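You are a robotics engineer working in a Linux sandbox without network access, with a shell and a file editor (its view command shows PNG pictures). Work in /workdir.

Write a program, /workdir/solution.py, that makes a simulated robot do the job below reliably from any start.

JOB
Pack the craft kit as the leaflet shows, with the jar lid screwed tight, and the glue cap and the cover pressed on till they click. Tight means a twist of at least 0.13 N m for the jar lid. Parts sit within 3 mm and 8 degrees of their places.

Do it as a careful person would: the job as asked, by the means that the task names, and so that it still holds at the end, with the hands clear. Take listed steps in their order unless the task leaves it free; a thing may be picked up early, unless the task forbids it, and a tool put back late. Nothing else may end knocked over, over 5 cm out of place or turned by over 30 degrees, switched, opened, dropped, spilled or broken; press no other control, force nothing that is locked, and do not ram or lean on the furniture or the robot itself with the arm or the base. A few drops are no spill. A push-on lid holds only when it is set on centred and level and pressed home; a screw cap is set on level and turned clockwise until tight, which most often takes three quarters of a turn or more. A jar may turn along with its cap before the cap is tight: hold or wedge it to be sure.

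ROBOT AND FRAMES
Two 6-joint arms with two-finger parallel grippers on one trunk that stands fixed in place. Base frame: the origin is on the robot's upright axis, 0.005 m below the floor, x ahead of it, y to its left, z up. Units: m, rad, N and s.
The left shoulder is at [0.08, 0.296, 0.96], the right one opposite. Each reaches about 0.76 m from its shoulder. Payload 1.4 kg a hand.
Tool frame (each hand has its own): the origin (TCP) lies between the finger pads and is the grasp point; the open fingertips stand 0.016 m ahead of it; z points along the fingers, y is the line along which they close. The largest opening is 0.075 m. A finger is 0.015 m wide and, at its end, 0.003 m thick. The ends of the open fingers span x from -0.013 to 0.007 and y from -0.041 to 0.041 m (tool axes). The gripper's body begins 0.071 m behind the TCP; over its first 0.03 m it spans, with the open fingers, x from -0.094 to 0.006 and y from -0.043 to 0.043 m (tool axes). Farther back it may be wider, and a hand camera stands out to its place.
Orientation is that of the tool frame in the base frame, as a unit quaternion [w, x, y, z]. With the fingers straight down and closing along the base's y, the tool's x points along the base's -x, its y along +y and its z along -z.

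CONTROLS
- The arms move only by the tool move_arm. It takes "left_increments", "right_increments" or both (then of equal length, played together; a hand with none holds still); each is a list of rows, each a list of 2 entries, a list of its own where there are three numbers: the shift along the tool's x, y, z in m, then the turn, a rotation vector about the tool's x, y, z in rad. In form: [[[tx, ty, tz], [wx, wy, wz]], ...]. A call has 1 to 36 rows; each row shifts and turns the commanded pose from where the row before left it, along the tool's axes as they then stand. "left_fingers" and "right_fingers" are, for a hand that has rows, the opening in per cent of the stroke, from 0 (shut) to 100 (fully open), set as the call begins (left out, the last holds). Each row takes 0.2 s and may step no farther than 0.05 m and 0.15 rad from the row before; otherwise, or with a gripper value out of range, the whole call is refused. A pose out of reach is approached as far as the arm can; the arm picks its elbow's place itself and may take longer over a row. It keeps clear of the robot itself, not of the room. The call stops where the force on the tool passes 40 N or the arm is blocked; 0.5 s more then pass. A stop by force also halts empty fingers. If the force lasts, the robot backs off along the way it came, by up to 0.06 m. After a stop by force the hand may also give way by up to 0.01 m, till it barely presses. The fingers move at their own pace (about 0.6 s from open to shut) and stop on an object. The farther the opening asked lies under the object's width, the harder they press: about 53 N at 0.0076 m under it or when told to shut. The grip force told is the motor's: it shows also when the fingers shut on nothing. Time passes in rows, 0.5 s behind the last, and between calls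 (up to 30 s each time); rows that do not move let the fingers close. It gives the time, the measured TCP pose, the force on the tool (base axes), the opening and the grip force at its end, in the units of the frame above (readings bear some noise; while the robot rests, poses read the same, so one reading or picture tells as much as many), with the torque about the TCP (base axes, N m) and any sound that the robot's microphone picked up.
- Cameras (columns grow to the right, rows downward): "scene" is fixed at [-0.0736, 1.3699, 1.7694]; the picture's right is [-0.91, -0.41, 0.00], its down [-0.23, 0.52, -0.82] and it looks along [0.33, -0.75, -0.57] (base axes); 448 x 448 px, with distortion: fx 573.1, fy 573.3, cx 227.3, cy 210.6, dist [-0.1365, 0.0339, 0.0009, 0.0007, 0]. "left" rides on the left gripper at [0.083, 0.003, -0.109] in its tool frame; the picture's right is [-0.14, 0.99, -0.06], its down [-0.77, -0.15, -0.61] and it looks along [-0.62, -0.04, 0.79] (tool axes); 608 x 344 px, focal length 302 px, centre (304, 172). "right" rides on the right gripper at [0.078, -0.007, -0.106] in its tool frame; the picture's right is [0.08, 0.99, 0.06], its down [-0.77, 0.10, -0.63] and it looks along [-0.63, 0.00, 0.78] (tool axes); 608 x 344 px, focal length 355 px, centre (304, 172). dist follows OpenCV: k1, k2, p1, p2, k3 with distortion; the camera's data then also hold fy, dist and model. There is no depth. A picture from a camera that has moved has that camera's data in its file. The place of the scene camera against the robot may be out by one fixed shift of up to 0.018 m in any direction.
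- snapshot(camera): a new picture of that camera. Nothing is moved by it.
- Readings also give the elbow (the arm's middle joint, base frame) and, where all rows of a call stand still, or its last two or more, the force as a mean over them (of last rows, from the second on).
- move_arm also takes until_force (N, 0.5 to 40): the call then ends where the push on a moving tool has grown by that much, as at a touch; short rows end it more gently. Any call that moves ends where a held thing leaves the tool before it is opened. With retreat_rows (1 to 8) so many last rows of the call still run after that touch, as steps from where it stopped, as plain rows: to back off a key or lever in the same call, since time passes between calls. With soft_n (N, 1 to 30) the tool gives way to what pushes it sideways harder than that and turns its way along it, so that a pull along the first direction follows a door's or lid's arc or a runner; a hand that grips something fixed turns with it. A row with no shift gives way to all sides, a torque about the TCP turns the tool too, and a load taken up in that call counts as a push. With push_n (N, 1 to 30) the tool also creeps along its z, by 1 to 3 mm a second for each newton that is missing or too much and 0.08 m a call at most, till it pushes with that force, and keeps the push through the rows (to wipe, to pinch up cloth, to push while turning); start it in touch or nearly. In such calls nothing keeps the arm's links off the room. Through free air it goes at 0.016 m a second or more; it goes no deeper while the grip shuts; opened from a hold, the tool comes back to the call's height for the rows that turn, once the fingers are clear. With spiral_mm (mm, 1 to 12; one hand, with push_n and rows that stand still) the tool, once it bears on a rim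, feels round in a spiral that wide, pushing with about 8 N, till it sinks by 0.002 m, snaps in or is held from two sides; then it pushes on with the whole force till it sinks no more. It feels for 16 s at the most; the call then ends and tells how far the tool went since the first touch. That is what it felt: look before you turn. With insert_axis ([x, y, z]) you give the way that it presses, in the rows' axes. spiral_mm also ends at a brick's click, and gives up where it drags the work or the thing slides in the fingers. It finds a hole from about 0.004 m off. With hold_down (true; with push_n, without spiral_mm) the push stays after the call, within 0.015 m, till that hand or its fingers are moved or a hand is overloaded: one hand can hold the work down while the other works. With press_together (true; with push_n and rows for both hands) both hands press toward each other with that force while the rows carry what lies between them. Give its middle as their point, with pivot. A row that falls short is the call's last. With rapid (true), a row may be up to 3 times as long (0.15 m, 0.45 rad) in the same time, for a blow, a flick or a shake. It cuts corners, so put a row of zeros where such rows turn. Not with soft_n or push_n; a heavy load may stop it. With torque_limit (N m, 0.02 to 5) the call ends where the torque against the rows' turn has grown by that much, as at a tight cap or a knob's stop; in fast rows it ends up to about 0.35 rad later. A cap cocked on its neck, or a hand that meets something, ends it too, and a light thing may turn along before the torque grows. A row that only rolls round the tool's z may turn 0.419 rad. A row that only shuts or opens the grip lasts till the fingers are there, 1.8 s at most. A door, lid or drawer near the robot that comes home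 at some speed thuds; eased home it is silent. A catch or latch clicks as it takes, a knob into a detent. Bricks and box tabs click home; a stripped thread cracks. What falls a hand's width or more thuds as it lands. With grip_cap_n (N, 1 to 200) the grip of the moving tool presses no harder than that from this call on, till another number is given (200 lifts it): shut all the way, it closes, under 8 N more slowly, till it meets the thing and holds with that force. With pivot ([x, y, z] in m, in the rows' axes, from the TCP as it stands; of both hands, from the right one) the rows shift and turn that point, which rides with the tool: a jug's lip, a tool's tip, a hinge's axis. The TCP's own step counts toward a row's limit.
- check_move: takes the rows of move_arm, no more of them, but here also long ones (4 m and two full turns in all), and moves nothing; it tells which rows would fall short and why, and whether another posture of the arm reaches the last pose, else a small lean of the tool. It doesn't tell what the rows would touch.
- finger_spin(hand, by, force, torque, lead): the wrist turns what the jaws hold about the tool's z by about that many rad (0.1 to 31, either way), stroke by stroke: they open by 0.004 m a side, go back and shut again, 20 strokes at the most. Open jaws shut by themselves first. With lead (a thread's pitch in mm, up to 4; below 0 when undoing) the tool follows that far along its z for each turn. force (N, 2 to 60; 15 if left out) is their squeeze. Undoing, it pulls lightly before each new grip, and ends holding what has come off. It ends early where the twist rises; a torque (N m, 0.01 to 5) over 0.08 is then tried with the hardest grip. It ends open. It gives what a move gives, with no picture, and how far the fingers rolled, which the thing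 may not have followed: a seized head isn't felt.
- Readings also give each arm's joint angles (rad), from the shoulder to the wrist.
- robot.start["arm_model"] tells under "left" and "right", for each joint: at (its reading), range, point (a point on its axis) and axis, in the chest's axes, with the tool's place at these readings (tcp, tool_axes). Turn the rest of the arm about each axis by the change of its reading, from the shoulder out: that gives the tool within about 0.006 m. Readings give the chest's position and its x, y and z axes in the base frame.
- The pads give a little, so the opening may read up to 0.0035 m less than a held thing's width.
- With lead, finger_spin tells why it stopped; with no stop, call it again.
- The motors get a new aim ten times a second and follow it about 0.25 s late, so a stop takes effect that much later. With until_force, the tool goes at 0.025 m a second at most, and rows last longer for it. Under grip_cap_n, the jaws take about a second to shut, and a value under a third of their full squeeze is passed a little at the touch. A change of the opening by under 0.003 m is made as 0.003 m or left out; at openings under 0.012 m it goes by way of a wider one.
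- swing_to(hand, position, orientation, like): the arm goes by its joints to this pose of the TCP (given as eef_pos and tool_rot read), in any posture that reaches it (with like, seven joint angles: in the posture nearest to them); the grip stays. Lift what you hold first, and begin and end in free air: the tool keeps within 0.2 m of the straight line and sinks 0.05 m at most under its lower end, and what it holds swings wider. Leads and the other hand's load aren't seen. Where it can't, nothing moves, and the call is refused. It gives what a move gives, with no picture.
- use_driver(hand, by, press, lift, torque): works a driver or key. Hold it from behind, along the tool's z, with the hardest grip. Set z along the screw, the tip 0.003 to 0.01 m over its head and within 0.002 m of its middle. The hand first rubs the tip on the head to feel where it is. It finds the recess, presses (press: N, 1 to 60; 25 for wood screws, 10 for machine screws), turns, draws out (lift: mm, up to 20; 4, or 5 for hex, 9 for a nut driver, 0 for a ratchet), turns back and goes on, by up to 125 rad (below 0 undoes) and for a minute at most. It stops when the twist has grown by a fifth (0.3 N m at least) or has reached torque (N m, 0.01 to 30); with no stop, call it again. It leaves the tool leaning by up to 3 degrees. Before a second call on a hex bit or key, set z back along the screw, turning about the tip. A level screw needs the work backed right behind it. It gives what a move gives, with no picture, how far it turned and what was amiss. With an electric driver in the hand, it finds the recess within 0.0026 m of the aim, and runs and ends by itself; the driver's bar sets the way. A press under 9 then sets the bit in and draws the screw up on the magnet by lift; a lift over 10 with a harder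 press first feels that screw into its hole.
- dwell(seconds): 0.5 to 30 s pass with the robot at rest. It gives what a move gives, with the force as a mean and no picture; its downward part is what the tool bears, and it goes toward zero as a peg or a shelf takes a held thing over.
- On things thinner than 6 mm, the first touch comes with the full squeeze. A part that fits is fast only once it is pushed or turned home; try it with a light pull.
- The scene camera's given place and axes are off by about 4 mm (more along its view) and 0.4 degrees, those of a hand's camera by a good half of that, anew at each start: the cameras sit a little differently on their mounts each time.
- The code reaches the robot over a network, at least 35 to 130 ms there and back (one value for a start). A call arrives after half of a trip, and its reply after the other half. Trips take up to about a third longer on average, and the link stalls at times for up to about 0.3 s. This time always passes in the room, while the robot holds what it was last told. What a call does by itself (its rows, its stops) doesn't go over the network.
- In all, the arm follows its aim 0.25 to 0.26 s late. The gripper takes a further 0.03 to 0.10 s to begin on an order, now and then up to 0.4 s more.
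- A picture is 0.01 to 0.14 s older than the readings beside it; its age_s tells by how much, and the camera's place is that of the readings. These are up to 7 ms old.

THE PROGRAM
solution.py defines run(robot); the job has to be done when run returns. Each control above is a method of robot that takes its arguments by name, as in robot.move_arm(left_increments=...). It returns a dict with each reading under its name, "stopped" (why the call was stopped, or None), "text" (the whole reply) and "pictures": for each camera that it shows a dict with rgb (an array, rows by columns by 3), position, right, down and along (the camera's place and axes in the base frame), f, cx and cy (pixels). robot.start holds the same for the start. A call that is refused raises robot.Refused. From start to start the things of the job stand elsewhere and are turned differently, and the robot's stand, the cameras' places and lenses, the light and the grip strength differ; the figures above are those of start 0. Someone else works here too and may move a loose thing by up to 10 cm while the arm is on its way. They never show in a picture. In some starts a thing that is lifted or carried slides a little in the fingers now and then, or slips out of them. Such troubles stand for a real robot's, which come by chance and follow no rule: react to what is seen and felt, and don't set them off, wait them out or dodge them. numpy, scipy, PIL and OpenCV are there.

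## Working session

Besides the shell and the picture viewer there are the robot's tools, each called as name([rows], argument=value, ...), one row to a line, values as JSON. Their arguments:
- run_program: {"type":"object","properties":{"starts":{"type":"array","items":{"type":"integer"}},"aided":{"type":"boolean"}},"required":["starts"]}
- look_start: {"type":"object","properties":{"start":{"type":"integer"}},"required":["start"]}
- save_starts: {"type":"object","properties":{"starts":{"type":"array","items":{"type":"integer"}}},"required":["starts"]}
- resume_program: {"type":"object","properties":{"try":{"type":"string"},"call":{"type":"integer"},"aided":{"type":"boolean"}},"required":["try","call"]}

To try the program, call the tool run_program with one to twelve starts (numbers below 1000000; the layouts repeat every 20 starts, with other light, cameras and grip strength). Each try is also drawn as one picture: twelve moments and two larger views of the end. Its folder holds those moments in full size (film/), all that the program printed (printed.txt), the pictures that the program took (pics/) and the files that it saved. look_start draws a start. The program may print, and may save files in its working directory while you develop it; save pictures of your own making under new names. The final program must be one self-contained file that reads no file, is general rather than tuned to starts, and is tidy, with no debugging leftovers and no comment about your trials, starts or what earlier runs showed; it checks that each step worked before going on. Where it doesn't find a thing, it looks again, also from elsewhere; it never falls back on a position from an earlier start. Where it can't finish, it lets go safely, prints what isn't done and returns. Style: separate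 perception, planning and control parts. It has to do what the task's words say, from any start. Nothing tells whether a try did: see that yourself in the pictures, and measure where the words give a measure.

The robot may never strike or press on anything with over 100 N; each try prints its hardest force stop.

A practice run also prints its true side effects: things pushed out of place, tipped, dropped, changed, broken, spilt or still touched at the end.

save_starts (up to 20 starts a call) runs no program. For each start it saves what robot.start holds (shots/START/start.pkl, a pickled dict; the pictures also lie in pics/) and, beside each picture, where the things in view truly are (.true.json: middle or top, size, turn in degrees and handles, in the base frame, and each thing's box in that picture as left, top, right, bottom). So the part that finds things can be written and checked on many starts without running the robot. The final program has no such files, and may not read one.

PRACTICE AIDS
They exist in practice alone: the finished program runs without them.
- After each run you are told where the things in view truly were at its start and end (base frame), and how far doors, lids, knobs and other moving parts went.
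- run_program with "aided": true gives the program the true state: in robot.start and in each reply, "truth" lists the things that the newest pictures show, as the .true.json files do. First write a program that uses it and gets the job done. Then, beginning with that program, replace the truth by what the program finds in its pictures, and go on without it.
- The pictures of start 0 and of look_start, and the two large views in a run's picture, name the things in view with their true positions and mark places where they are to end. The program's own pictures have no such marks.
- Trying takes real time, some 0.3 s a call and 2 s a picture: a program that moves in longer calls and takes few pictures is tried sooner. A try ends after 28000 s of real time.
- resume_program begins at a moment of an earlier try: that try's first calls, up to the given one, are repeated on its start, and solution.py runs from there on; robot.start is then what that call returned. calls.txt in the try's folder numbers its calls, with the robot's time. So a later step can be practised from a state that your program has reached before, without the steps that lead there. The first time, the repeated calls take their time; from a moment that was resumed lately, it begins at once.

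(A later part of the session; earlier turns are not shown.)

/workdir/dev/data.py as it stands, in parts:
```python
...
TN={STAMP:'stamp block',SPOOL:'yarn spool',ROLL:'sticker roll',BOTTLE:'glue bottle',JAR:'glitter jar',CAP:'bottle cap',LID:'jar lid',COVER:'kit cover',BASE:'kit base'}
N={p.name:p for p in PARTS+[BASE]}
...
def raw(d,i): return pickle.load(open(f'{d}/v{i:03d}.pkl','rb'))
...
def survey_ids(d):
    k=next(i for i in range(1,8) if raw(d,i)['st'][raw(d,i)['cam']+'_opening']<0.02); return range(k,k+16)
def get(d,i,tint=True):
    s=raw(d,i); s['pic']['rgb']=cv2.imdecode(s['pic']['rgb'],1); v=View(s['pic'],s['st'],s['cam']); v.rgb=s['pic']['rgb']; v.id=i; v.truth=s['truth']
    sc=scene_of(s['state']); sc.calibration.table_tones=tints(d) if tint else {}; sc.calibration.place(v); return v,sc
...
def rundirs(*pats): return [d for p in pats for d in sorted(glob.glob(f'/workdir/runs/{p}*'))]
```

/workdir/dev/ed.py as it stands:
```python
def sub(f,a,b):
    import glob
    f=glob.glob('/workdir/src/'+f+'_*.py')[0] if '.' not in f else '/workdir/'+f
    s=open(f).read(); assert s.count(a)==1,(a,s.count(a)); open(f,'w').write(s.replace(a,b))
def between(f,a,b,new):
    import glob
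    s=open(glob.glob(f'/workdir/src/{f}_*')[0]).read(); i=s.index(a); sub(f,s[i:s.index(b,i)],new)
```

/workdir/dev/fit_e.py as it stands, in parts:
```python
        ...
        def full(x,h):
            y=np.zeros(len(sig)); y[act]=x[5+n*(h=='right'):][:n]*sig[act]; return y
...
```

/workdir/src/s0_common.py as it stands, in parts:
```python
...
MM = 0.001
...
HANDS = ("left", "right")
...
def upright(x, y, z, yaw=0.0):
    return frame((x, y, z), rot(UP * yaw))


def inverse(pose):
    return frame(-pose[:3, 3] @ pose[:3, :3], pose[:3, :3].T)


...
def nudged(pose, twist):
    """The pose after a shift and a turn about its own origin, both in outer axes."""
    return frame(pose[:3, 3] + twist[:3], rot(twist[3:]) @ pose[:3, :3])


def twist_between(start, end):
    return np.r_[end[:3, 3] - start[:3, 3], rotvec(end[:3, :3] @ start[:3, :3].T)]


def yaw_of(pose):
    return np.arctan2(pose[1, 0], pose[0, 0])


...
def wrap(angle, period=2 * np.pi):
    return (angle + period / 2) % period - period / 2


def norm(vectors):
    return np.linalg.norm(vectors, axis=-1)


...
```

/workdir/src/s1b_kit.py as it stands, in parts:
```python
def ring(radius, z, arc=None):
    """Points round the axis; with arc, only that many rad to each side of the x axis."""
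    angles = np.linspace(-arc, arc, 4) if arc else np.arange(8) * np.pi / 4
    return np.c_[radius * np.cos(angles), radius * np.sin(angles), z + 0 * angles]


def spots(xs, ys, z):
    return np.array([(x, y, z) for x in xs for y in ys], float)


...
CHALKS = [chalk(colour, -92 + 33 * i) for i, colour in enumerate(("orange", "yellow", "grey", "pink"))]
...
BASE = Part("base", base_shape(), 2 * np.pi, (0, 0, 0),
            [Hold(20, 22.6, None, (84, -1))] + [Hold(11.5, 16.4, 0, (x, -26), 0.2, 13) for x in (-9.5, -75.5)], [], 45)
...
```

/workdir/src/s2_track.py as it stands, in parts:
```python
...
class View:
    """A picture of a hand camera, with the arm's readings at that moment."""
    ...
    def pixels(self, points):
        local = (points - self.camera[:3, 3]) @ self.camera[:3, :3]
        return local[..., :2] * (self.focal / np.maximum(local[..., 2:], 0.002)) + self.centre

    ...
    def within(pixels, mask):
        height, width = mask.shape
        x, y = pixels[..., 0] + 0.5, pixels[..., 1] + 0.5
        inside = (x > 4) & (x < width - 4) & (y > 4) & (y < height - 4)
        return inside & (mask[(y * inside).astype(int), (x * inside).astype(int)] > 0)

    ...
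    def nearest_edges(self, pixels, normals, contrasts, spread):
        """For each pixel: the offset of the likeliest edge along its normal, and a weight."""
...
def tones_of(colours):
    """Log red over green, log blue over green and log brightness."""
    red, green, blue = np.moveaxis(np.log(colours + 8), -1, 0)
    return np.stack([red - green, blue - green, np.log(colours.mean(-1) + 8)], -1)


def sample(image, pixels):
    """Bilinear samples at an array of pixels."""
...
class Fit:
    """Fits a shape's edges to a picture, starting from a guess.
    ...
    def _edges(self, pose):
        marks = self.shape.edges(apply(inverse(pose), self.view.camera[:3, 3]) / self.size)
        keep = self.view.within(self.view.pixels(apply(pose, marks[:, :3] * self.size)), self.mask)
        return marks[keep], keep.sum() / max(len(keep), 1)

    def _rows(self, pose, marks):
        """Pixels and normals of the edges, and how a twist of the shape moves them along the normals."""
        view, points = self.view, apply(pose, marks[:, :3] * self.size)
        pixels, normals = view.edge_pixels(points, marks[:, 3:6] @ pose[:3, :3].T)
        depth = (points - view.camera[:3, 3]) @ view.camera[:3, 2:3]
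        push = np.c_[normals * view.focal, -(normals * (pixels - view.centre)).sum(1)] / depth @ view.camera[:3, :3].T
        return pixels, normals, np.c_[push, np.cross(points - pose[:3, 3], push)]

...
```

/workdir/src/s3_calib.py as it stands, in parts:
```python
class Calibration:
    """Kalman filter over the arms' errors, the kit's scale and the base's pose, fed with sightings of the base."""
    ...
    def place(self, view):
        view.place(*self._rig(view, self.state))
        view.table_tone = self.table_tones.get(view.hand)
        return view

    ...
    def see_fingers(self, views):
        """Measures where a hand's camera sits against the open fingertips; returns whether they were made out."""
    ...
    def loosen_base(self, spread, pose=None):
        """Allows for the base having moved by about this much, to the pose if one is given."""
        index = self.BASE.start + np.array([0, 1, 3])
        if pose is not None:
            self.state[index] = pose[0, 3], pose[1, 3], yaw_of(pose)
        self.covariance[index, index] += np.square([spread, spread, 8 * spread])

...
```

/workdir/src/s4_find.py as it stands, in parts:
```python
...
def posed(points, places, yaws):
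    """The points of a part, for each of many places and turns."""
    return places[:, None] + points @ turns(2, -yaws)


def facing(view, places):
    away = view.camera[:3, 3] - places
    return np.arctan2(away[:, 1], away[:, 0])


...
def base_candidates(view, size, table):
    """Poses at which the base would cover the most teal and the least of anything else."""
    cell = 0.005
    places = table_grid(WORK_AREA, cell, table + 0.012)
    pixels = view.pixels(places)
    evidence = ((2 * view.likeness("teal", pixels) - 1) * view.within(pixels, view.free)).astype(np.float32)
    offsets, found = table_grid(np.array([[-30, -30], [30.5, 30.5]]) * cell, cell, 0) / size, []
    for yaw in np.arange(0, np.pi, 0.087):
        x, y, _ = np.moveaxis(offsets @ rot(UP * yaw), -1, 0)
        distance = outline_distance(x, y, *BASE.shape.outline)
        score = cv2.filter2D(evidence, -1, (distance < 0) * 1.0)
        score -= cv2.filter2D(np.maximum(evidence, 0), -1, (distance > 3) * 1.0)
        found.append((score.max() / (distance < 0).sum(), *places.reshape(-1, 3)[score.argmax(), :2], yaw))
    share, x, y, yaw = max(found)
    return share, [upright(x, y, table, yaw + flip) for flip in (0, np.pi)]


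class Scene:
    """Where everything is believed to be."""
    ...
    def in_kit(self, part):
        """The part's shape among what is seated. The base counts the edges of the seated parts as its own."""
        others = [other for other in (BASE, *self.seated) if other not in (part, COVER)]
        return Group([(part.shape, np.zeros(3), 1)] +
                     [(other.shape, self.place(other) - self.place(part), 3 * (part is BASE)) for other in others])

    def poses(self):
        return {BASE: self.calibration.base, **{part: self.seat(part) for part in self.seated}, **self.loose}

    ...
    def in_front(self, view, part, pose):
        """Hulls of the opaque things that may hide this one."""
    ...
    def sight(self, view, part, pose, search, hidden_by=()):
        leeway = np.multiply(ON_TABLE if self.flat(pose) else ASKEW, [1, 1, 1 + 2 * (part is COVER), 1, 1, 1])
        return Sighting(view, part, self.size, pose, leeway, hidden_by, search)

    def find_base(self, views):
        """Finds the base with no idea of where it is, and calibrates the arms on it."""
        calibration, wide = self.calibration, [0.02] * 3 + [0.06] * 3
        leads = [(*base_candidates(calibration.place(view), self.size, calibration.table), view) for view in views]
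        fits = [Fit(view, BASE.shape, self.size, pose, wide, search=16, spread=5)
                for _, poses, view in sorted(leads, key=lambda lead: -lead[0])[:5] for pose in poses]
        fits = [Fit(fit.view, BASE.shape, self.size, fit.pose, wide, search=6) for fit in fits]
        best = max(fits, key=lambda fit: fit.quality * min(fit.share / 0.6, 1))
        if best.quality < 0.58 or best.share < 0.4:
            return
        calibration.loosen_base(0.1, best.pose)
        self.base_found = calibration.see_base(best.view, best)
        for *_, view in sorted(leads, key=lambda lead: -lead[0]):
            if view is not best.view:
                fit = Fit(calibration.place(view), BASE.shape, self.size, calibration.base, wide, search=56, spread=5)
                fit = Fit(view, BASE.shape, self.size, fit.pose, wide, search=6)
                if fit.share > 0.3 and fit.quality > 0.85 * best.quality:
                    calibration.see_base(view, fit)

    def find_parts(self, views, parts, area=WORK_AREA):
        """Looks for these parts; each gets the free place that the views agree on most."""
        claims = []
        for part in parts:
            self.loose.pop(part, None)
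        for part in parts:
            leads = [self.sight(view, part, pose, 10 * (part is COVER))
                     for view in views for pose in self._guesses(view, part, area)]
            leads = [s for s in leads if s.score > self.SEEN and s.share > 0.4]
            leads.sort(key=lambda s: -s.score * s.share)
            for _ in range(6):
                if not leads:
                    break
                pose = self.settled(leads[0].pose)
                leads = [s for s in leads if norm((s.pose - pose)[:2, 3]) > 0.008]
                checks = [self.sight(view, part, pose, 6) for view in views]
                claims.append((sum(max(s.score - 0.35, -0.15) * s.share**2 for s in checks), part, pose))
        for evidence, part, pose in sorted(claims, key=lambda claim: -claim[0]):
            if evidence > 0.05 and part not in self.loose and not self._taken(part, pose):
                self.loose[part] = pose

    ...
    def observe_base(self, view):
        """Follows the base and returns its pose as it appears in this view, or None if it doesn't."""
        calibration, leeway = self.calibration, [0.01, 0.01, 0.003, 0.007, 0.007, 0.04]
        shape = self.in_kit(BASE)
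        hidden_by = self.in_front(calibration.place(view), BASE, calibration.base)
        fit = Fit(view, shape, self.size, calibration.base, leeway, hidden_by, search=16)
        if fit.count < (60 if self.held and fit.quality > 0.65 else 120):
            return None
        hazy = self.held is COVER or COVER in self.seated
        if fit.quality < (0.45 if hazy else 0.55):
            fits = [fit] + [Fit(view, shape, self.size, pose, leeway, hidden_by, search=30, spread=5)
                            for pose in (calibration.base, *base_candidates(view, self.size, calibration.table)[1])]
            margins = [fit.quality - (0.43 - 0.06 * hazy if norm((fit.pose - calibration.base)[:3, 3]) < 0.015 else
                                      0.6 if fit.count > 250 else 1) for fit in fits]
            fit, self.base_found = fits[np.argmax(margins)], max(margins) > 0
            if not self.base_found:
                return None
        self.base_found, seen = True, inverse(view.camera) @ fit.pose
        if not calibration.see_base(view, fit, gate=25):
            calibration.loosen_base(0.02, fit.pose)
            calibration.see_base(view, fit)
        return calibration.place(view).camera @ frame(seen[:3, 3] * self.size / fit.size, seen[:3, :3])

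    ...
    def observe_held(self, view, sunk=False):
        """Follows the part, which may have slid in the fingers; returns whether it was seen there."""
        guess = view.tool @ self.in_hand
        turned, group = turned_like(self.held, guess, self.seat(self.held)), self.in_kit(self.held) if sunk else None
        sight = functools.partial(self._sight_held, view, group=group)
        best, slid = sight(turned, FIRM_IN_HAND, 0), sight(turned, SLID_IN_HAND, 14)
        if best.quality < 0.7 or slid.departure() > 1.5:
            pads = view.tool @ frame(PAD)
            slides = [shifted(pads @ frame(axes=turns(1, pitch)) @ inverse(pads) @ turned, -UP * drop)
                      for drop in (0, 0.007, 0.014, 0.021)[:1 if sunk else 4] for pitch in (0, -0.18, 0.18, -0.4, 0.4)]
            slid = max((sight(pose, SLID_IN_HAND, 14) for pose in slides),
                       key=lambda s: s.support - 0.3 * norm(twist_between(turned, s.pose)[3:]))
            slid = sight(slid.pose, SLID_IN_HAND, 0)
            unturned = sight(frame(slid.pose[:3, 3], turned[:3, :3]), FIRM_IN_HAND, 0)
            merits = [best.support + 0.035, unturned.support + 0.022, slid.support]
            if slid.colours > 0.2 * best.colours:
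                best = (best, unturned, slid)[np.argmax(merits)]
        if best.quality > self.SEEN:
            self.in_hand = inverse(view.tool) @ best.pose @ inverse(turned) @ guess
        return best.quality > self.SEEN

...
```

View /workdir/v/a.png

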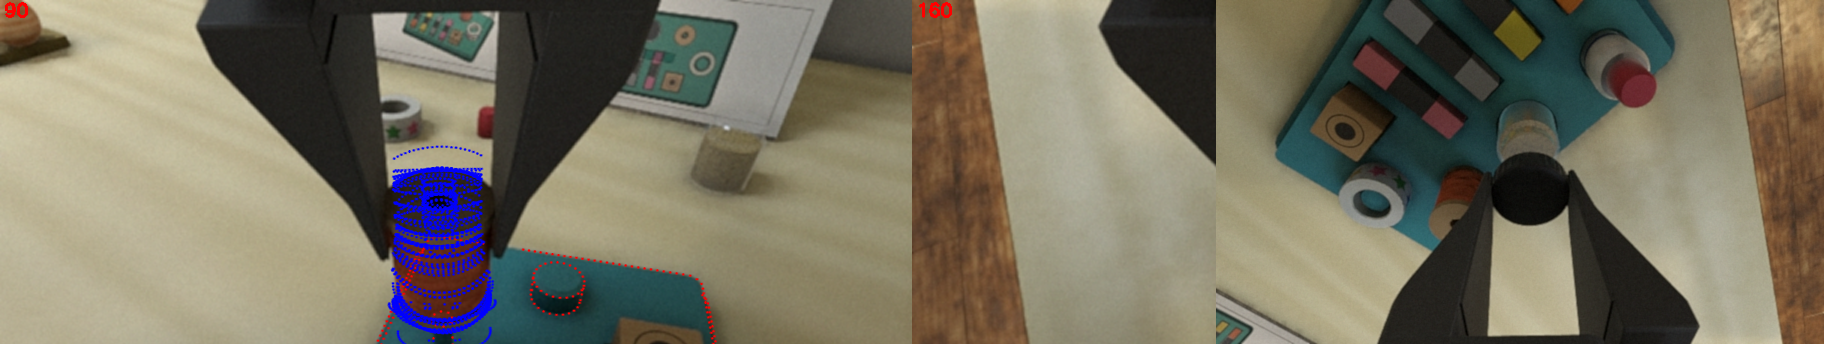

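```bash
cd /workdir/dev; cat > t_3.py <<'E'
from data import *
np.set_printoptions(suppress=True,precision=2,linewidth=200)
v,sc=get('/workdir/runs/046_start216',160); C=sc.calibration
leeway=[0.01, 0.01, 0.003, 0.007, 0.007, 0.04]
f=Fit(v,sc.in_kit(BASE),sc.size,C.base,leeway,sc.in_front(v,BASE,C.base),search=16)
marks,_=f._edges(f.pose); px,n,_=f._rows(f.pose,marks); o,w=v.nearest_edges(px,n,marks[:,6:],1)
print(f.quality,np.percentile(w,[10,25,50,75,90]))
im=(255*(cv2.resize(v.rgb,None,fx=2.5,fy=2.5)/255.)**0.55).astype(np.uint8)
for p,x in zip(px,w): cv2.circle(im,tuple(((p+.5)*2.5).astype(int)),1,(255,0,0) if x<0.25 else (255,255,0) if x<0.45 else (0,255,0),-1)
cv2.imwrite('/workdir/v/a.png',im[:680,100:1250,::-1])
E
python t_3.py
```

```text
0.3135378178498474 [0.04 0.1  0.2  0.56 0.76]
```

View /workdir/v/a.png

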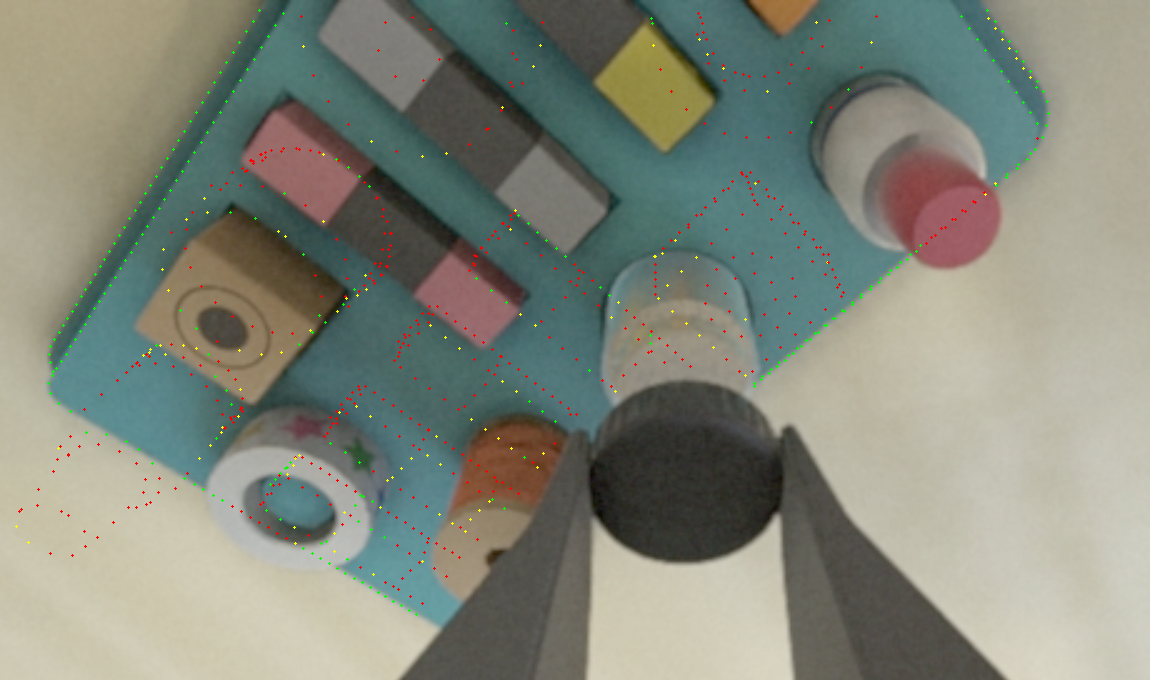

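```bash
cd /workdir/dev; python - <<'E'
from data import *
d='/workdir/runs/046_start216'; last=None
for i in range(21,200):
    try: y=raw(d,i)['state']['state'][33]
    except: break
    if last is None or abs(wrap(y-last))>0.3: print(i,round(y,2))
    last=y
E
grep -E "fit (15[5-9]) base" ../runs/046_start216/log.txt | cut -c1-100; grep -E "fit (90) base" ../runs/046_start216/log.txt | cut -c1-100;  grep -E "fit (89|90) spool" ../runs/046_start216/log.txt | cut -c1-100 | sed -n '1,6p'; n=$(grep -n "lost sight" ../runs/046_start216/log.txt | sed -n 1p | cut -d: -f1); ./ctx 046_start216 "$((n-50)),$((n+3))" zzz | tail -12
```

```text
21 0.41
158 -2.73
    fit 155 base q0.63 c1.00 sh0.51 n552 [ 0.6 -0.4  0.9  0.1 -0.1 -0.1]
    fit 156 base q0.57 c1.00 sh0.23 n290 [-0.5 -1.  -0.4  0.1  0.   0.1]
    fit 157 base q0.53 c1.00 sh0.20 n246 [-1.2 -0.3 -0.3  0.1  0.1  0.2]
    fit 157 base q0.54 c1.00 sh0.20 n246 [-1.2 -0.3 -0.3  0.1  0.1  0.2]
    fit 157 base q0.53 c1.00 sh0.19 n244 [ 1.4 -0.8 -0.3  0.1  0.1 -1.3]
    fit 157 base q0.54 c1.00 sh0.19 n217 [ 1.5 -0.6 -0.5  0.1  0.  -1.3]
    fit 90 base q0.64 c1.00 sh0.37 n454 [ 0.4  0.3 -0.4  0.   0.1  0.1]
    fit 89 spool q0.35 c0.23 sh0.66 n111 [-0.5 -0.2 -0.1 -0.   0.1  0. ]
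    fit 89 spool q0.68 c0.04 sh0.67 n113 [ 0.1 -0.  -4.7  0.  -0.  -0. ]
    fit 89 spool q0.68 c0.04 sh0.67 n113 [ 0.1 -0.  -4.7  0.  -0.  -0. ]
    fit 89 spool q0.55 c0.05 sh0.67 n112 [-3.6 -1.3 -4.  -1.5  3.9  0. ]
    fit 89 spool q0.34 c0.01 sh0.69 n118 [-0.4 -1.  -2.7 -1.1  2.9  0. ]
    fit 89 spool q0.43 c0.02 sh0.67 n109 [-6.3 -2.9 -0.8 -0.3  0.7  0. ]
 #231 move r n15 t339.3 [417.1 48.4 842.1] F [-4.3 -4.1 -0.2] Mz 0.02 o 0.0324 
SETBACK lost sight of the spool or its seat
 #233 move r n7 t342.1 [417.5 47.4 868.6] F [-0.1 -0.4 -2.2] Mz 0.02 o 0.0324 
 #234 move r n15 t345.8 [ 318.7 -192.8 805.6] F [0.3 0.3 1.4] Mz -0.03 o 0.0324 
```

```bash
cd /workdir/dev; cat > e_.py <<'E'
from ed import *
sub('s4', """            merits = [best.support + 0.035, unturned.support + 0.022, slid.support]
            if slid.colours > 0.2 * best.colours:
                best = (best, unturned, slid)[np.argmax(merits)]
""", """            off_colour = slid.colours < 0.2 * best.colours
            merits = [best.support + 0.035, unturned.support + 0.022, slid.support - 0.08 * off_colour]
            best = (best, unturned, slid)[np.argmax(merits)]
""")
between('s4', """            fits = [fit] + [Fit(view, shape, self.size, pose, leeway, hidden_by, search=30""", """            fit, self.base_found = fits""",
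"""            elsewhere = min(base_candidates(view, self.size, calibration.table)[1],
                            key=lambda pose: norm(twist_between(pose, calibration.base)))
            fits = [fit] + [Fit(view, shape, self.size, pose, leeway, hidden_by, search=30, spread=5)
                            for pose in (calibration.base, elsewhere)]
            margins = [fit.quality - (0.43 - 0.06 * hazy if norm((fit.pose - calibration.base)[:3, 3]) < 0.015 else
                                      0.6 if fit.count > 250 else 1) for fit in fits]
""")
sub('s4', """        calibration, wide = self.calibration, [0.02] * 3 + [0.06] * 3
""", """        calibration, shape, wide = self.calibration, self.in_kit(BASE), [0.02] * 3 + [0.06] * 3
""")
import re
s=open('/workdir/src/s4_find.py').read(); a=s.index('    def find_base'); b=s.index('    def find_parts')
open('/workdir/src/s4_find.py','w').write(s[:a]+s[a:b].replace('BASE.shape','shape')+s[b:])
E
python e_.py; cat ../shots/1000/pics/000_left.true.json | tr -d ' \n' | cut -c1-700; cat t_find.py
```

```text
{"time_s":0.0,"things":[{"name":"kitbase","centre":[0.588,0.074,0.764],"size":[0.228,0.143,0.039],"yaw":-92.0,"tilt":0,"foot_top_z":[0.745,0.784],"box":[195,215,268,281]},{"name":"chalkpastel","centre":[0.464,0.04,0.752],"size":[0.014,0.063,0.014],"yaw":-100.0,"tilt":0,"foot_top_z":[0.745,0.759],"box":[127,181,145,203]},{"name":"chalkpastel","centre":[0.415,-0.121,0.752],"size":[0.014,0.063,0.014],"yaw":105.0,"tilt":0,"foot_top_z":[0.745,0.759],"box":[0,170,35,207]},{"name":"chalkpastel","centre":[0.414,0.426,0.752],"size":[0.014,0.063,0.014],"yaw":3.0,"tilt":0,"foot_top_z":[0.745,0.759],"box":[394,126,449,150]},{"name":"chalkpastel","centre":[0.472,0.243,0.752],"size":[0.014,0.063,0.014],"y
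from models import *
import time,sys
for f in sorted(glob.glob('/workdir/runs/010_*/shots.pkl'))[int(sys.argv[1])::2]:
    S=pickle.load(open(f,'rb')); sc=Scene(); C=sc.calibration; t0=time.time()
    S=[s for s in S if s['cam']!='scene' and s['tag'] in('start','park','survey')]
    V=[View(s['pic'],s['st'],s['cam']) for s in S]
    for v in V[:2]: C.see_fingers(v)
    sc.find_base(V); t1=time.time()
    for v in V: C.place(v)
    cl=sc.find_parts(V,PARTS); t2=time.time()
    T=[t for s in S for t in s['truth']]; t=[t for t in T if t['name']=='kit base'][0]; G=C.base@inverse(upright(*t['centre'][:2],t['foot_top_z'][0],np.radians(t['yaw'])))
    o=[]
    for p in PARTS:
        P=np.array([apply(G,t['centre'])[:2] for t in T if TN.get(t['name']) is (CHALKS[0] if p in CHALKS else p)])
        e=norm(P-sc.loose[p][:2,3]).min()*1000 if p in sc.loose else -1
        c=[c for c in cl if c[1] is p]; me=max([x[0] for x in c if p in sc.loose and x[2] is sc.loose[p]],default=0); ot=max([x[0] for x in c if p not in sc.loose or norm((x[2]-sc.loose[p])[:2,3])>0.02],default=0)
        o.append(f"{p.name[:2]}{p.name[-1]} {e:.0f}:{me:.1f}/{ot:.1f}")
    print(f[-13:-10],sc.base_found,f'{t1-t0:.0f}s {t2-t1:.0f}s',' '.join(o),flush=True)
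```

save_starts(starts=[1020,1021,1022,1023,1024,1025,1026,1027,1028,1029,1030,1031,1032,1033,1034,1035,1036,1037,1038,1039])

```text
shots/1020: start.pkl, pics/000_scene.true.json, pics/000_right.true.json, pics/000_left.true.json
shots/1021: start.pkl, pics/000_scene.true.json, pics/000_right.true.json, pics/000_left.true.json
shots/1022: start.pkl, pics/000_scene.true.json, pics/000_right.true.json, pics/000_left.true.json
shots/1023: start.pkl, pics/000_scene.true.json, pics/000_right.true.json, pics/000_left.true.json
shots/1024: start.pkl, pics/000_scene.true.json, pics/000_right.true.json, pics/000_left.true.json
shots/1025: start.pkl, pics/000_scene.true.json, pics/000_right.true.json, pics/000_left.true.json
shots/1026: start.pkl, pics/000_scene.true.json, pics/000_right.true.json, pics/000_left.true.json
shots/1027: start.pkl, pics/000_scene.true.json, pics/000_right.true.json, pics/000_left.true.json
shots/1028: start.pkl, pics/000_scene.true.json, pics/000_right.true.json, pics/000_left.true.json
shots/1029: start.pkl, pics/000_scene.true.json, pics/000_right.true.json, pics/000_left.true.json
shots/1030: start.pkl, pics/000_scene.true.json, pics/000_right.true.json, pics/000_left.true.json
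shots/1031: start.pkl, pics/000_scene.true.json, pics/000_right.true.json, pics/000_left.true.json
shots/1032: start.pkl, pics/000_scene.true.json, pics/000_right.true.json, pics/000_left.true.json
shots/1033: start.pkl, pics/000_scene.true.json, pics/000_right.true.json, pics/000_left.true.json
shots/1034: start.pkl, pics/000_scene.true.json, pics/000_right.true.json, pics/000_left.true.json
shots/1035: start.pkl, pics/000_scene.true.json, pics/000_right.true.json, pics/000_left.true.json
shots/1036: start.pkl, pics/000_scene.true.json, pics/000_right.true.json, pics/000_left.true.json
shots/1037: start.pkl, pics/000_scene.true.json, pics/000_right.true.json, pics/000_left.true.json
shots/1038: start.pkl, pics/000_scene.true.json, pics/000_right.true.json, pics/000_left.true.json
shots/1039: start.pkl, pics/000_scene.true.json, pics/000_right.true.json, pics/000_left.true.json
```

save_starts(starts=[1040,1041,1042,1043,1044,1045,1046,1047,1048,1049,1050,1051,1052,1053,1054,1055,1056,1057,1058,1059])

```text
shots/1040: start.pkl, pics/000_scene.true.json, pics/000_right.true.json, pics/000_left.true.json
shots/1041: start.pkl, pics/000_scene.true.json, pics/000_right.true.json, pics/000_left.true.json
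shots/1042: start.pkl, pics/000_scene.true.json, pics/000_right.true.json, pics/000_left.true.json
shots/1043: start.pkl, pics/000_scene.true.json, pics/000_right.true.json, pics/000_left.true.json
shots/1044: start.pkl, pics/000_scene.true.json, pics/000_right.true.json, pics/000_left.true.json
shots/1045: start.pkl, pics/000_scene.true.json, pics/000_right.true.json, pics/000_left.true.json
shots/1046: start.pkl, pics/000_scene.true.json, pics/000_right.true.json, pics/000_left.true.json
shots/1047: start.pkl, pics/000_scene.true.json, pics/000_right.true.json, pics/000_left.true.json
shots/1048: start.pkl, pics/000_scene.true.json, pics/000_right.true.json, pics/000_left.true.json
shots/1049: start.pkl, pics/000_scene.true.json, pics/000_right.true.json, pics/000_left.true.json
shots/1050: start.pkl, pics/000_scene.true.json, pics/000_right.true.json, pics/000_left.true.json
shots/1051: start.pkl, pics/000_scene.true.json, pics/000_right.true.json, pics/000_left.true.json
shots/1052: start.pkl, pics/000_scene.true.json, pics/000_right.true.json, pics/000_left.true.json
shots/1053: start.pkl, pics/000_scene.true.json, pics/000_right.true.json, pics/000_left.true.json
shots/1054: start.pkl, pics/000_scene.true.json, pics/000_right.true.json, pics/000_left.true.json
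shots/1055: start.pkl, pics/000_scene.true.json, pics/000_right.true.json, pics/000_left.true.json
shots/1056: start.pkl, pics/000_scene.true.json, pics/000_right.true.json, pics/000_left.true.json
shots/1057: start.pkl, pics/000_scene.true.json, pics/000_right.true.json, pics/000_left.true.json
shots/1058: start.pkl, pics/000_scene.true.json, pics/000_right.true.json, pics/000_left.true.json
shots/1059: start.pkl, pics/000_scene.true.json, pics/000_right.true.json, pics/000_left.true.json
```

save_starts(starts=[1060,1061,1062,1063,1064,1065,1066,1067,1068,1069,1070,1071,1072,1073,1074,1075,1076,1077,1078,1079])

```text
shots/1060: start.pkl, pics/000_scene.true.json, pics/000_right.true.json, pics/000_left.true.json
shots/1061: start.pkl, pics/000_scene.true.json, pics/000_right.true.json, pics/000_left.true.json
shots/1062: start.pkl, pics/000_scene.true.json, pics/000_right.true.json, pics/000_left.true.json
shots/1063: start.pkl, pics/000_scene.true.json, pics/000_right.true.json, pics/000_left.true.json
shots/1064: start.pkl, pics/000_scene.true.json, pics/000_right.true.json, pics/000_left.true.json
shots/1065: start.pkl, pics/000_scene.true.json, pics/000_right.true.json, pics/000_left.true.json
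shots/1066: start.pkl, pics/000_scene.true.json, pics/000_right.true.json, pics/000_left.true.json
shots/1067: start.pkl, pics/000_scene.true.json, pics/000_right.true.json, pics/000_left.true.json
shots/1068: start.pkl, pics/000_scene.true.json, pics/000_right.true.json, pics/000_left.true.json
shots/1069: start.pkl, pics/000_scene.true.json, pics/000_right.true.json, pics/000_left.true.json
shots/1070: start.pkl, pics/000_scene.true.json, pics/000_right.true.json, pics/000_left.true.json
shots/1071: start.pkl, pics/000_scene.true.json, pics/000_right.true.json, pics/000_left.true.json
shots/1072: start.pkl, pics/000_scene.true.json, pics/000_right.true.json, pics/000_left.true.json
shots/1073: start.pkl, pics/000_scene.true.json, pics/000_right.true.json, pics/000_left.true.json
shots/1074: start.pkl, pics/000_scene.true.json, pics/000_right.true.json, pics/000_left.true.json
shots/1075: start.pkl, pics/000_scene.true.json, pics/000_right.true.json, pics/000_left.true.json
shots/1076: start.pkl, pics/000_scene.true.json, pics/000_right.true.json, pics/000_left.true.json
shots/1077: start.pkl, pics/000_scene.true.json, pics/000_right.true.json, pics/000_left.true.json
shots/1078: start.pkl, pics/000_scene.true.json, pics/000_right.true.json, pics/000_left.true.json
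shots/1079: start.pkl, pics/000_scene.true.json, pics/000_right.true.json, pics/000_left.true.json
```

save_starts(starts=[1080,1081,1082,1083,1084,1085,1086,1087,1088,1089,1090,1091,1092,1093,1094,1095,1096,1097,1098,1099])

```text
shots/1080: start.pkl, pics/000_scene.true.json, pics/000_right.true.json, pics/000_left.true.json
shots/1081: start.pkl, pics/000_scene.true.json, pics/000_right.true.json, pics/000_left.true.json
shots/1082: start.pkl, pics/000_scene.true.json, pics/000_right.true.json, pics/000_left.true.json
shots/1083: start.pkl, pics/000_scene.true.json, pics/000_right.true.json, pics/000_left.true.json
shots/1084: start.pkl, pics/000_scene.true.json, pics/000_right.true.json, pics/000_left.true.json
shots/1085: start.pkl, pics/000_scene.true.json, pics/000_right.true.json, pics/000_left.true.json
shots/1086: start.pkl, pics/000_scene.true.json, pics/000_right.true.json, pics/000_left.true.json
shots/1087: start.pkl, pics/000_scene.true.json, pics/000_right.true.json, pics/000_left.true.json
shots/1088: start.pkl, pics/000_scene.true.json, pics/000_right.true.json, pics/000_left.true.json
shots/1089: start.pkl, pics/000_scene.true.json, pics/000_right.true.json, pics/000_left.true.json
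shots/1090: start.pkl, pics/000_scene.true.json, pics/000_right.true.json, pics/000_left.true.json
shots/1091: start.pkl, pics/000_scene.true.json, pics/000_right.true.json, pics/000_left.true.json
shots/1092: start.pkl, pics/000_scene.true.json, pics/000_right.true.json, pics/000_left.true.json
shots/1093: start.pkl, pics/000_scene.true.json, pics/000_right.true.json, pics/000_left.true.json
shots/1094: start.pkl, pics/000_scene.true.json, pics/000_right.true.json, pics/000_left.true.json
shots/1095: start.pkl, pics/000_scene.true.json, pics/000_right.true.json, pics/000_left.true.json
shots/1096: start.pkl, pics/000_scene.true.json, pics/000_right.true.json, pics/000_left.true.json
shots/1097: start.pkl, pics/000_scene.true.json, pics/000_right.true.json, pics/000_left.true.json
shots/1098: start.pkl, pics/000_scene.true.json, pics/000_right.true.json, pics/000_left.true.json
shots/1099: start.pkl, pics/000_scene.true.json, pics/000_right.true.json, pics/000_left.true.json
```

save_starts(starts=[1100,1101,1102,1103,1104,1105,1106,1107,1108,1109,1110,1111,1112,1113,1114,1115,1116,1117,1118,1119])

```text
shots/1100: start.pkl, pics/000_scene.true.json, pics/000_right.true.json, pics/000_left.true.json
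shots/1101: start.pkl, pics/000_scene.true.json, pics/000_right.true.json, pics/000_left.true.json
shots/1102: start.pkl, pics/000_scene.true.json, pics/000_right.true.json, pics/000_left.true.json
shots/1103: start.pkl, pics/000_scene.true.json, pics/000_right.true.json, pics/000_left.true.json
shots/1104: start.pkl, pics/000_scene.true.json, pics/000_right.true.json, pics/000_left.true.json
shots/1105: start.pkl, pics/000_scene.true.json, pics/000_right.true.json, pics/000_left.true.json
shots/1106: start.pkl, pics/000_scene.true.json, pics/000_right.true.json, pics/000_left.true.json
shots/1107: start.pkl, pics/000_scene.true.json, pics/000_right.true.json, pics/000_left.true.json
shots/1108: start.pkl, pics/000_scene.true.json, pics/000_right.true.json, pics/000_left.true.json
shots/1109: start.pkl, pics/000_scene.true.json, pics/000_right.true.json, pics/000_left.true.json
shots/1110: start.pkl, pics/000_scene.true.json, pics/000_right.true.json, pics/000_left.true.json
shots/1111: start.pkl, pics/000_scene.true.json, pics/000_right.true.json, pics/000_left.true.json
shots/1112: start.pkl, pics/000_scene.true.json, pics/000_right.true.json, pics/000_left.true.json
shots/1113: start.pkl, pics/000_scene.true.json, pics/000_right.true.json, pics/000_left.true.json
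shots/1114: start.pkl, pics/000_scene.true.json, pics/000_right.true.json, pics/000_left.true.json
shots/1115: start.pkl, pics/000_scene.true.json, pics/000_right.true.json, pics/000_left.true.json
shots/1116: start.pkl, pics/000_scene.true.json, pics/000_right.true.json, pics/000_left.true.json
shots/1117: start.pkl, pics/000_scene.true.json, pics/000_right.true.json, pics/000_left.true.json
shots/1118: start.pkl, pics/000_scene.true.json, pics/000_right.true.json, pics/000_left.true.json
shots/1119: start.pkl, pics/000_scene.true.json, pics/000_right.true.json, pics/000_left.true.json
```

save_starts(starts=[1120,1121,1122,1123,1124,1125,1126,1127,1128,1129,1130,1131,1132,1133,1134,1135,1136,1137,1138,1139])

```text
shots/1120: start.pkl, pics/000_scene.true.json, pics/000_right.true.json, pics/000_left.true.json
shots/1121: start.pkl, pics/000_scene.true.json, pics/000_right.true.json, pics/000_left.true.json
shots/1122: start.pkl, pics/000_scene.true.json, pics/000_right.true.json, pics/000_left.true.json
shots/1123: start.pkl, pics/000_scene.true.json, pics/000_right.true.json, pics/000_left.true.json
shots/1124: start.pkl, pics/000_scene.true.json, pics/000_right.true.json, pics/000_left.true.json
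shots/1125: start.pkl, pics/000_scene.true.json, pics/000_right.true.json, pics/000_left.true.json
shots/1126: start.pkl, pics/000_scene.true.json, pics/000_right.true.json, pics/000_left.true.json
shots/1127: start.pkl, pics/000_scene.true.json, pics/000_right.true.json, pics/000_left.true.json
shots/1128: start.pkl, pics/000_scene.true.json, pics/000_right.true.json, pics/000_left.true.json
shots/1129: start.pkl, pics/000_scene.true.json, pics/000_right.true.json, pics/000_left.true.json
shots/1130: start.pkl, pics/000_scene.true.json, pics/000_right.true.json, pics/000_left.true.json
shots/1131: start.pkl, pics/000_scene.true.json, pics/000_right.true.json, pics/000_left.true.json
shots/1132: start.pkl, pics/000_scene.true.json, pics/000_right.true.json, pics/000_left.true.json
shots/1133: start.pkl, pics/000_scene.true.json, pics/000_right.true.json, pics/000_left.true.json
shots/1134: start.pkl, pics/000_scene.true.json, pics/000_right.true.json, pics/000_left.true.json
shots/1135: start.pkl, pics/000_scene.true.json, pics/000_right.true.json, pics/000_left.true.json
shots/1136: start.pkl, pics/000_scene.true.json, pics/000_right.true.json, pics/000_left.true.json
shots/1137: start.pkl, pics/000_scene.true.json, pics/000_right.true.json, pics/000_left.true.json
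shots/1138: start.pkl, pics/000_scene.true.json, pics/000_right.true.json, pics/000_left.true.json
shots/1139: start.pkl, pics/000_scene.true.json, pics/000_right.true.json, pics/000_left.true.json
```

```bash
cd /workdir/dev; cat > cases.py <<'E'
# single views (start pictures and survey pictures) placed in the true frame, with the true poses of the parts
from data import *
import json,os,multiprocessing as mp
from scipy.optimize import least_squares
np.set_printoptions(suppress=True,precision=2,linewidth=200)
CH={}
for f in glob.glob('/workdir/shots/*/pics/*.true.json'):
    c=[t['centre'][:2] for t in json.load(open(f))['things'] if t['name']=='chalk pastel']
    if len(c)==4: CH[int(f.split('/')[3])%20]=np.array(c)
NT={n:p for p,n in TN.items()}
def load(key):
    d,i=key
    if 'shots' in d:
        st=pickle.load(open(d+'/start.pkl','rb')); v=View(st['pictures'][i],st,i); v.rgb=st['pictures'][i]['rgb']; v.truth=json.load(open(f'{d}/pics/000_{i}.true.json'))['things']; v.n=int(d.split('/')[-1])
    else: v=get(d,i,False)[0]; v.n=int(d.split('start')[-1])
    return v
def make(key):
    v=load(key)
    if 'shots' in key[0]: C=Calibration(); C.see_fingers([v]); C.place(v)
    T=[t for t in v.truth or [] if 'box' in t and (t['name'] in NT or t['name']=='chalk pastel')]
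    U=[t for t in T if min(t['box'][:2])>0 and t['box'][2]<607 and t['box'][3]<343 and not t['name'].startswith('kit')]
    if len(U)<2: return None
    tool,mount=v.tool,inverse(v.tool)@v.camera; cam=v.camera; P=np.array([t['centre'] for t in U]); B=np.array([t['box'] for t in U]); B=(B[:,:2]+B[:,2:])/2-0.5
    def res(x): v.camera=nudged(cam,x); return np.r_[(v.pixels(P)-B).ravel()/1.5,x/([0.008]*3+[0.06]*3)]
    cam=nudged(cam,least_squares(res,np.zeros(6),loss='soft_l1',x_scale=0.01).x)
    table=np.median([t['foot_top_z'][0] for t in T]); poses={}; S=[]
    for t in T:
        p=NT.get(t['name'])
        if p is None:
            e=norm(CH[v.n%20]-t['centre'][:2]); p=CHALKS[e.argmin()]
            if e.min()>0.01: continue
        poses[p.name]=upright(*t['centre'][:2],table,np.radians(t['yaw'])); S.append((max(t['size'][:2]),max(p.shape.outline[:2])))
    S=np.array(S); return dict(key=key,tool=cam@inverse(mount),mount=mount,table=table,size=S[:,0].sum()/S[:,1].sum(),poses=poses)
def case(c):
    v=load(c['key']); v.place(c['tool'],c['mount']); sc=Scene(); C=sc.calibration; C.state[C.SCALE]=c['size']/MM; C.state[32]=c['table']
    C.loosen_base(0,c['poses'].get('base',upright(5,5,0)))
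    pts=np.vstack([p[:3,3]+ring(r,0) for n,p in c['poses'].items() if n not in('base','cover') for r in(0.045,0.06,0.075)]); px=v.pixels(pts)
    v.table_rgb=np.median(sample(v.image,px)[v.within(px,v.free)],0); set_table(v,v.table_rgb)
    return v,sc
def set_table(v,rgb):
    if hasattr(v,'table_tone'): v.table_tone=tones_of(rgb)
    else: v.table_colour=rgb
def colours(c):
    v,sc=case(c); out=[]
    l=np.log(v.image+8)-np.log(v.table_rgb+8); m=(v.free>0)&(abs(l[...,0]-l[...,1])<.14)&(abs(l[...,2]-l[...,1])<.22)&(abs(l.mean(2))<.5); tab=np.median(v.image[m],0)
    for n,pose in c['poses'].items():
        p=N[n]
        if norm((pose-v.camera)[:3,3])>0.62: continue
        if p is BASE: patches=[('base',np.vstack([spots((10,22),(-55,-20,20,55),17),spots((70,100),(-50,45),17),spots([-55],(25,55),17)]))]; s=None
        else:
            s=sc.sight(v,p,pose,6); patches=p.patches
            if s.share<0.85 or norm((s.pose-pose)[:3,3])>0.007: continue
            pose=s.pose
        yaw=np.array([yaw_of(pose)]) if p.period else facing(v,pose[None,:3,3])
        for col,pts in patches:
            px=v.pixels(posed(pts*sc.size,pose[None,:3,3],yaw))[0]; ok=v.within(px,v.free)
            if ok.any(): out.append((v.n,v.hand,n,col,sample(v.image,px)[ok],tab,s and s.quality))
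    out.append((v.n,v.hand,'table','table',v.image[m][::2001],tab,None))
    return out
if __name__=='__main__':
    K=[(d,h) for d in glob.glob('/workdir/shots/*') for h in HANDS]; J={}
    for d in rundirs('02[2-9]','0[34]'):
        if os.path.exists(d+'/v020.pkl') and raw(d,1)['st']['left_opening']>0.07 and raw(d,5)['truth']: J[d.split('start')[-1]]=d
    K+=[(d,survey_ids(d)[k]) for d in J.values() for k in(1,3,6,7,9,11,14,15)]
    with mp.Pool(2) as P:
        CS=[c for c in P.map(make,K) if c]; pickle.dump(CS,open('/workdir/dev/cases.pkl','wb'))
        R=sum(P.map(colours,CS),[]); pickle.dump(R,open('/workdir/dev/colours.pkl','wb'))
    print(len(J),len(CS),len(R),len({r[0] for r in R}),len(CH))
E
time python cases.py; cat > t_pal.py <<'E'
import pickle,numpy as np,cv2,sys
R=pickle.load(open('colours.pkl','rb'))
def rep(c,t,k):
    x=c/t; l=np.log(x+k); return np.stack([l[...,0]-l[...,1],l[...,2]-l[...,1],np.log(x.mean(-1)+k)-np.log(1+k)],-1)*(1+k)
T=[]
for k in(0.05,0.4):
    row=[]
    for a,b in((0,1),(0,2),(1,2)):
        im=np.full((520,560,3),255,np.uint8)
        for r in R:
            if r[3].startswith('not'): continue
            x=np.median(rep(r[4],r[5],k),0); col=np.clip(np.median(r[4],0)/r[5]*[160,150,125],0,235)
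            cv2.circle(im,(int(280+x[a]*200),int(170-x[b]*220)),1,tuple(map(int,col[::-1])),-1)
        cv2.rectangle(im,(0,0),(559,519),(0,0,0)); row.append(im)
    T.append(np.hstack(row))
cv2.imwrite('/workdir/v/a.png',np.vstack(T))
E
python t_pal.py
```

```text
80 335 5326 174 20
real	1m5.153s
user	1m53.079s
sys	0m3.061s
```

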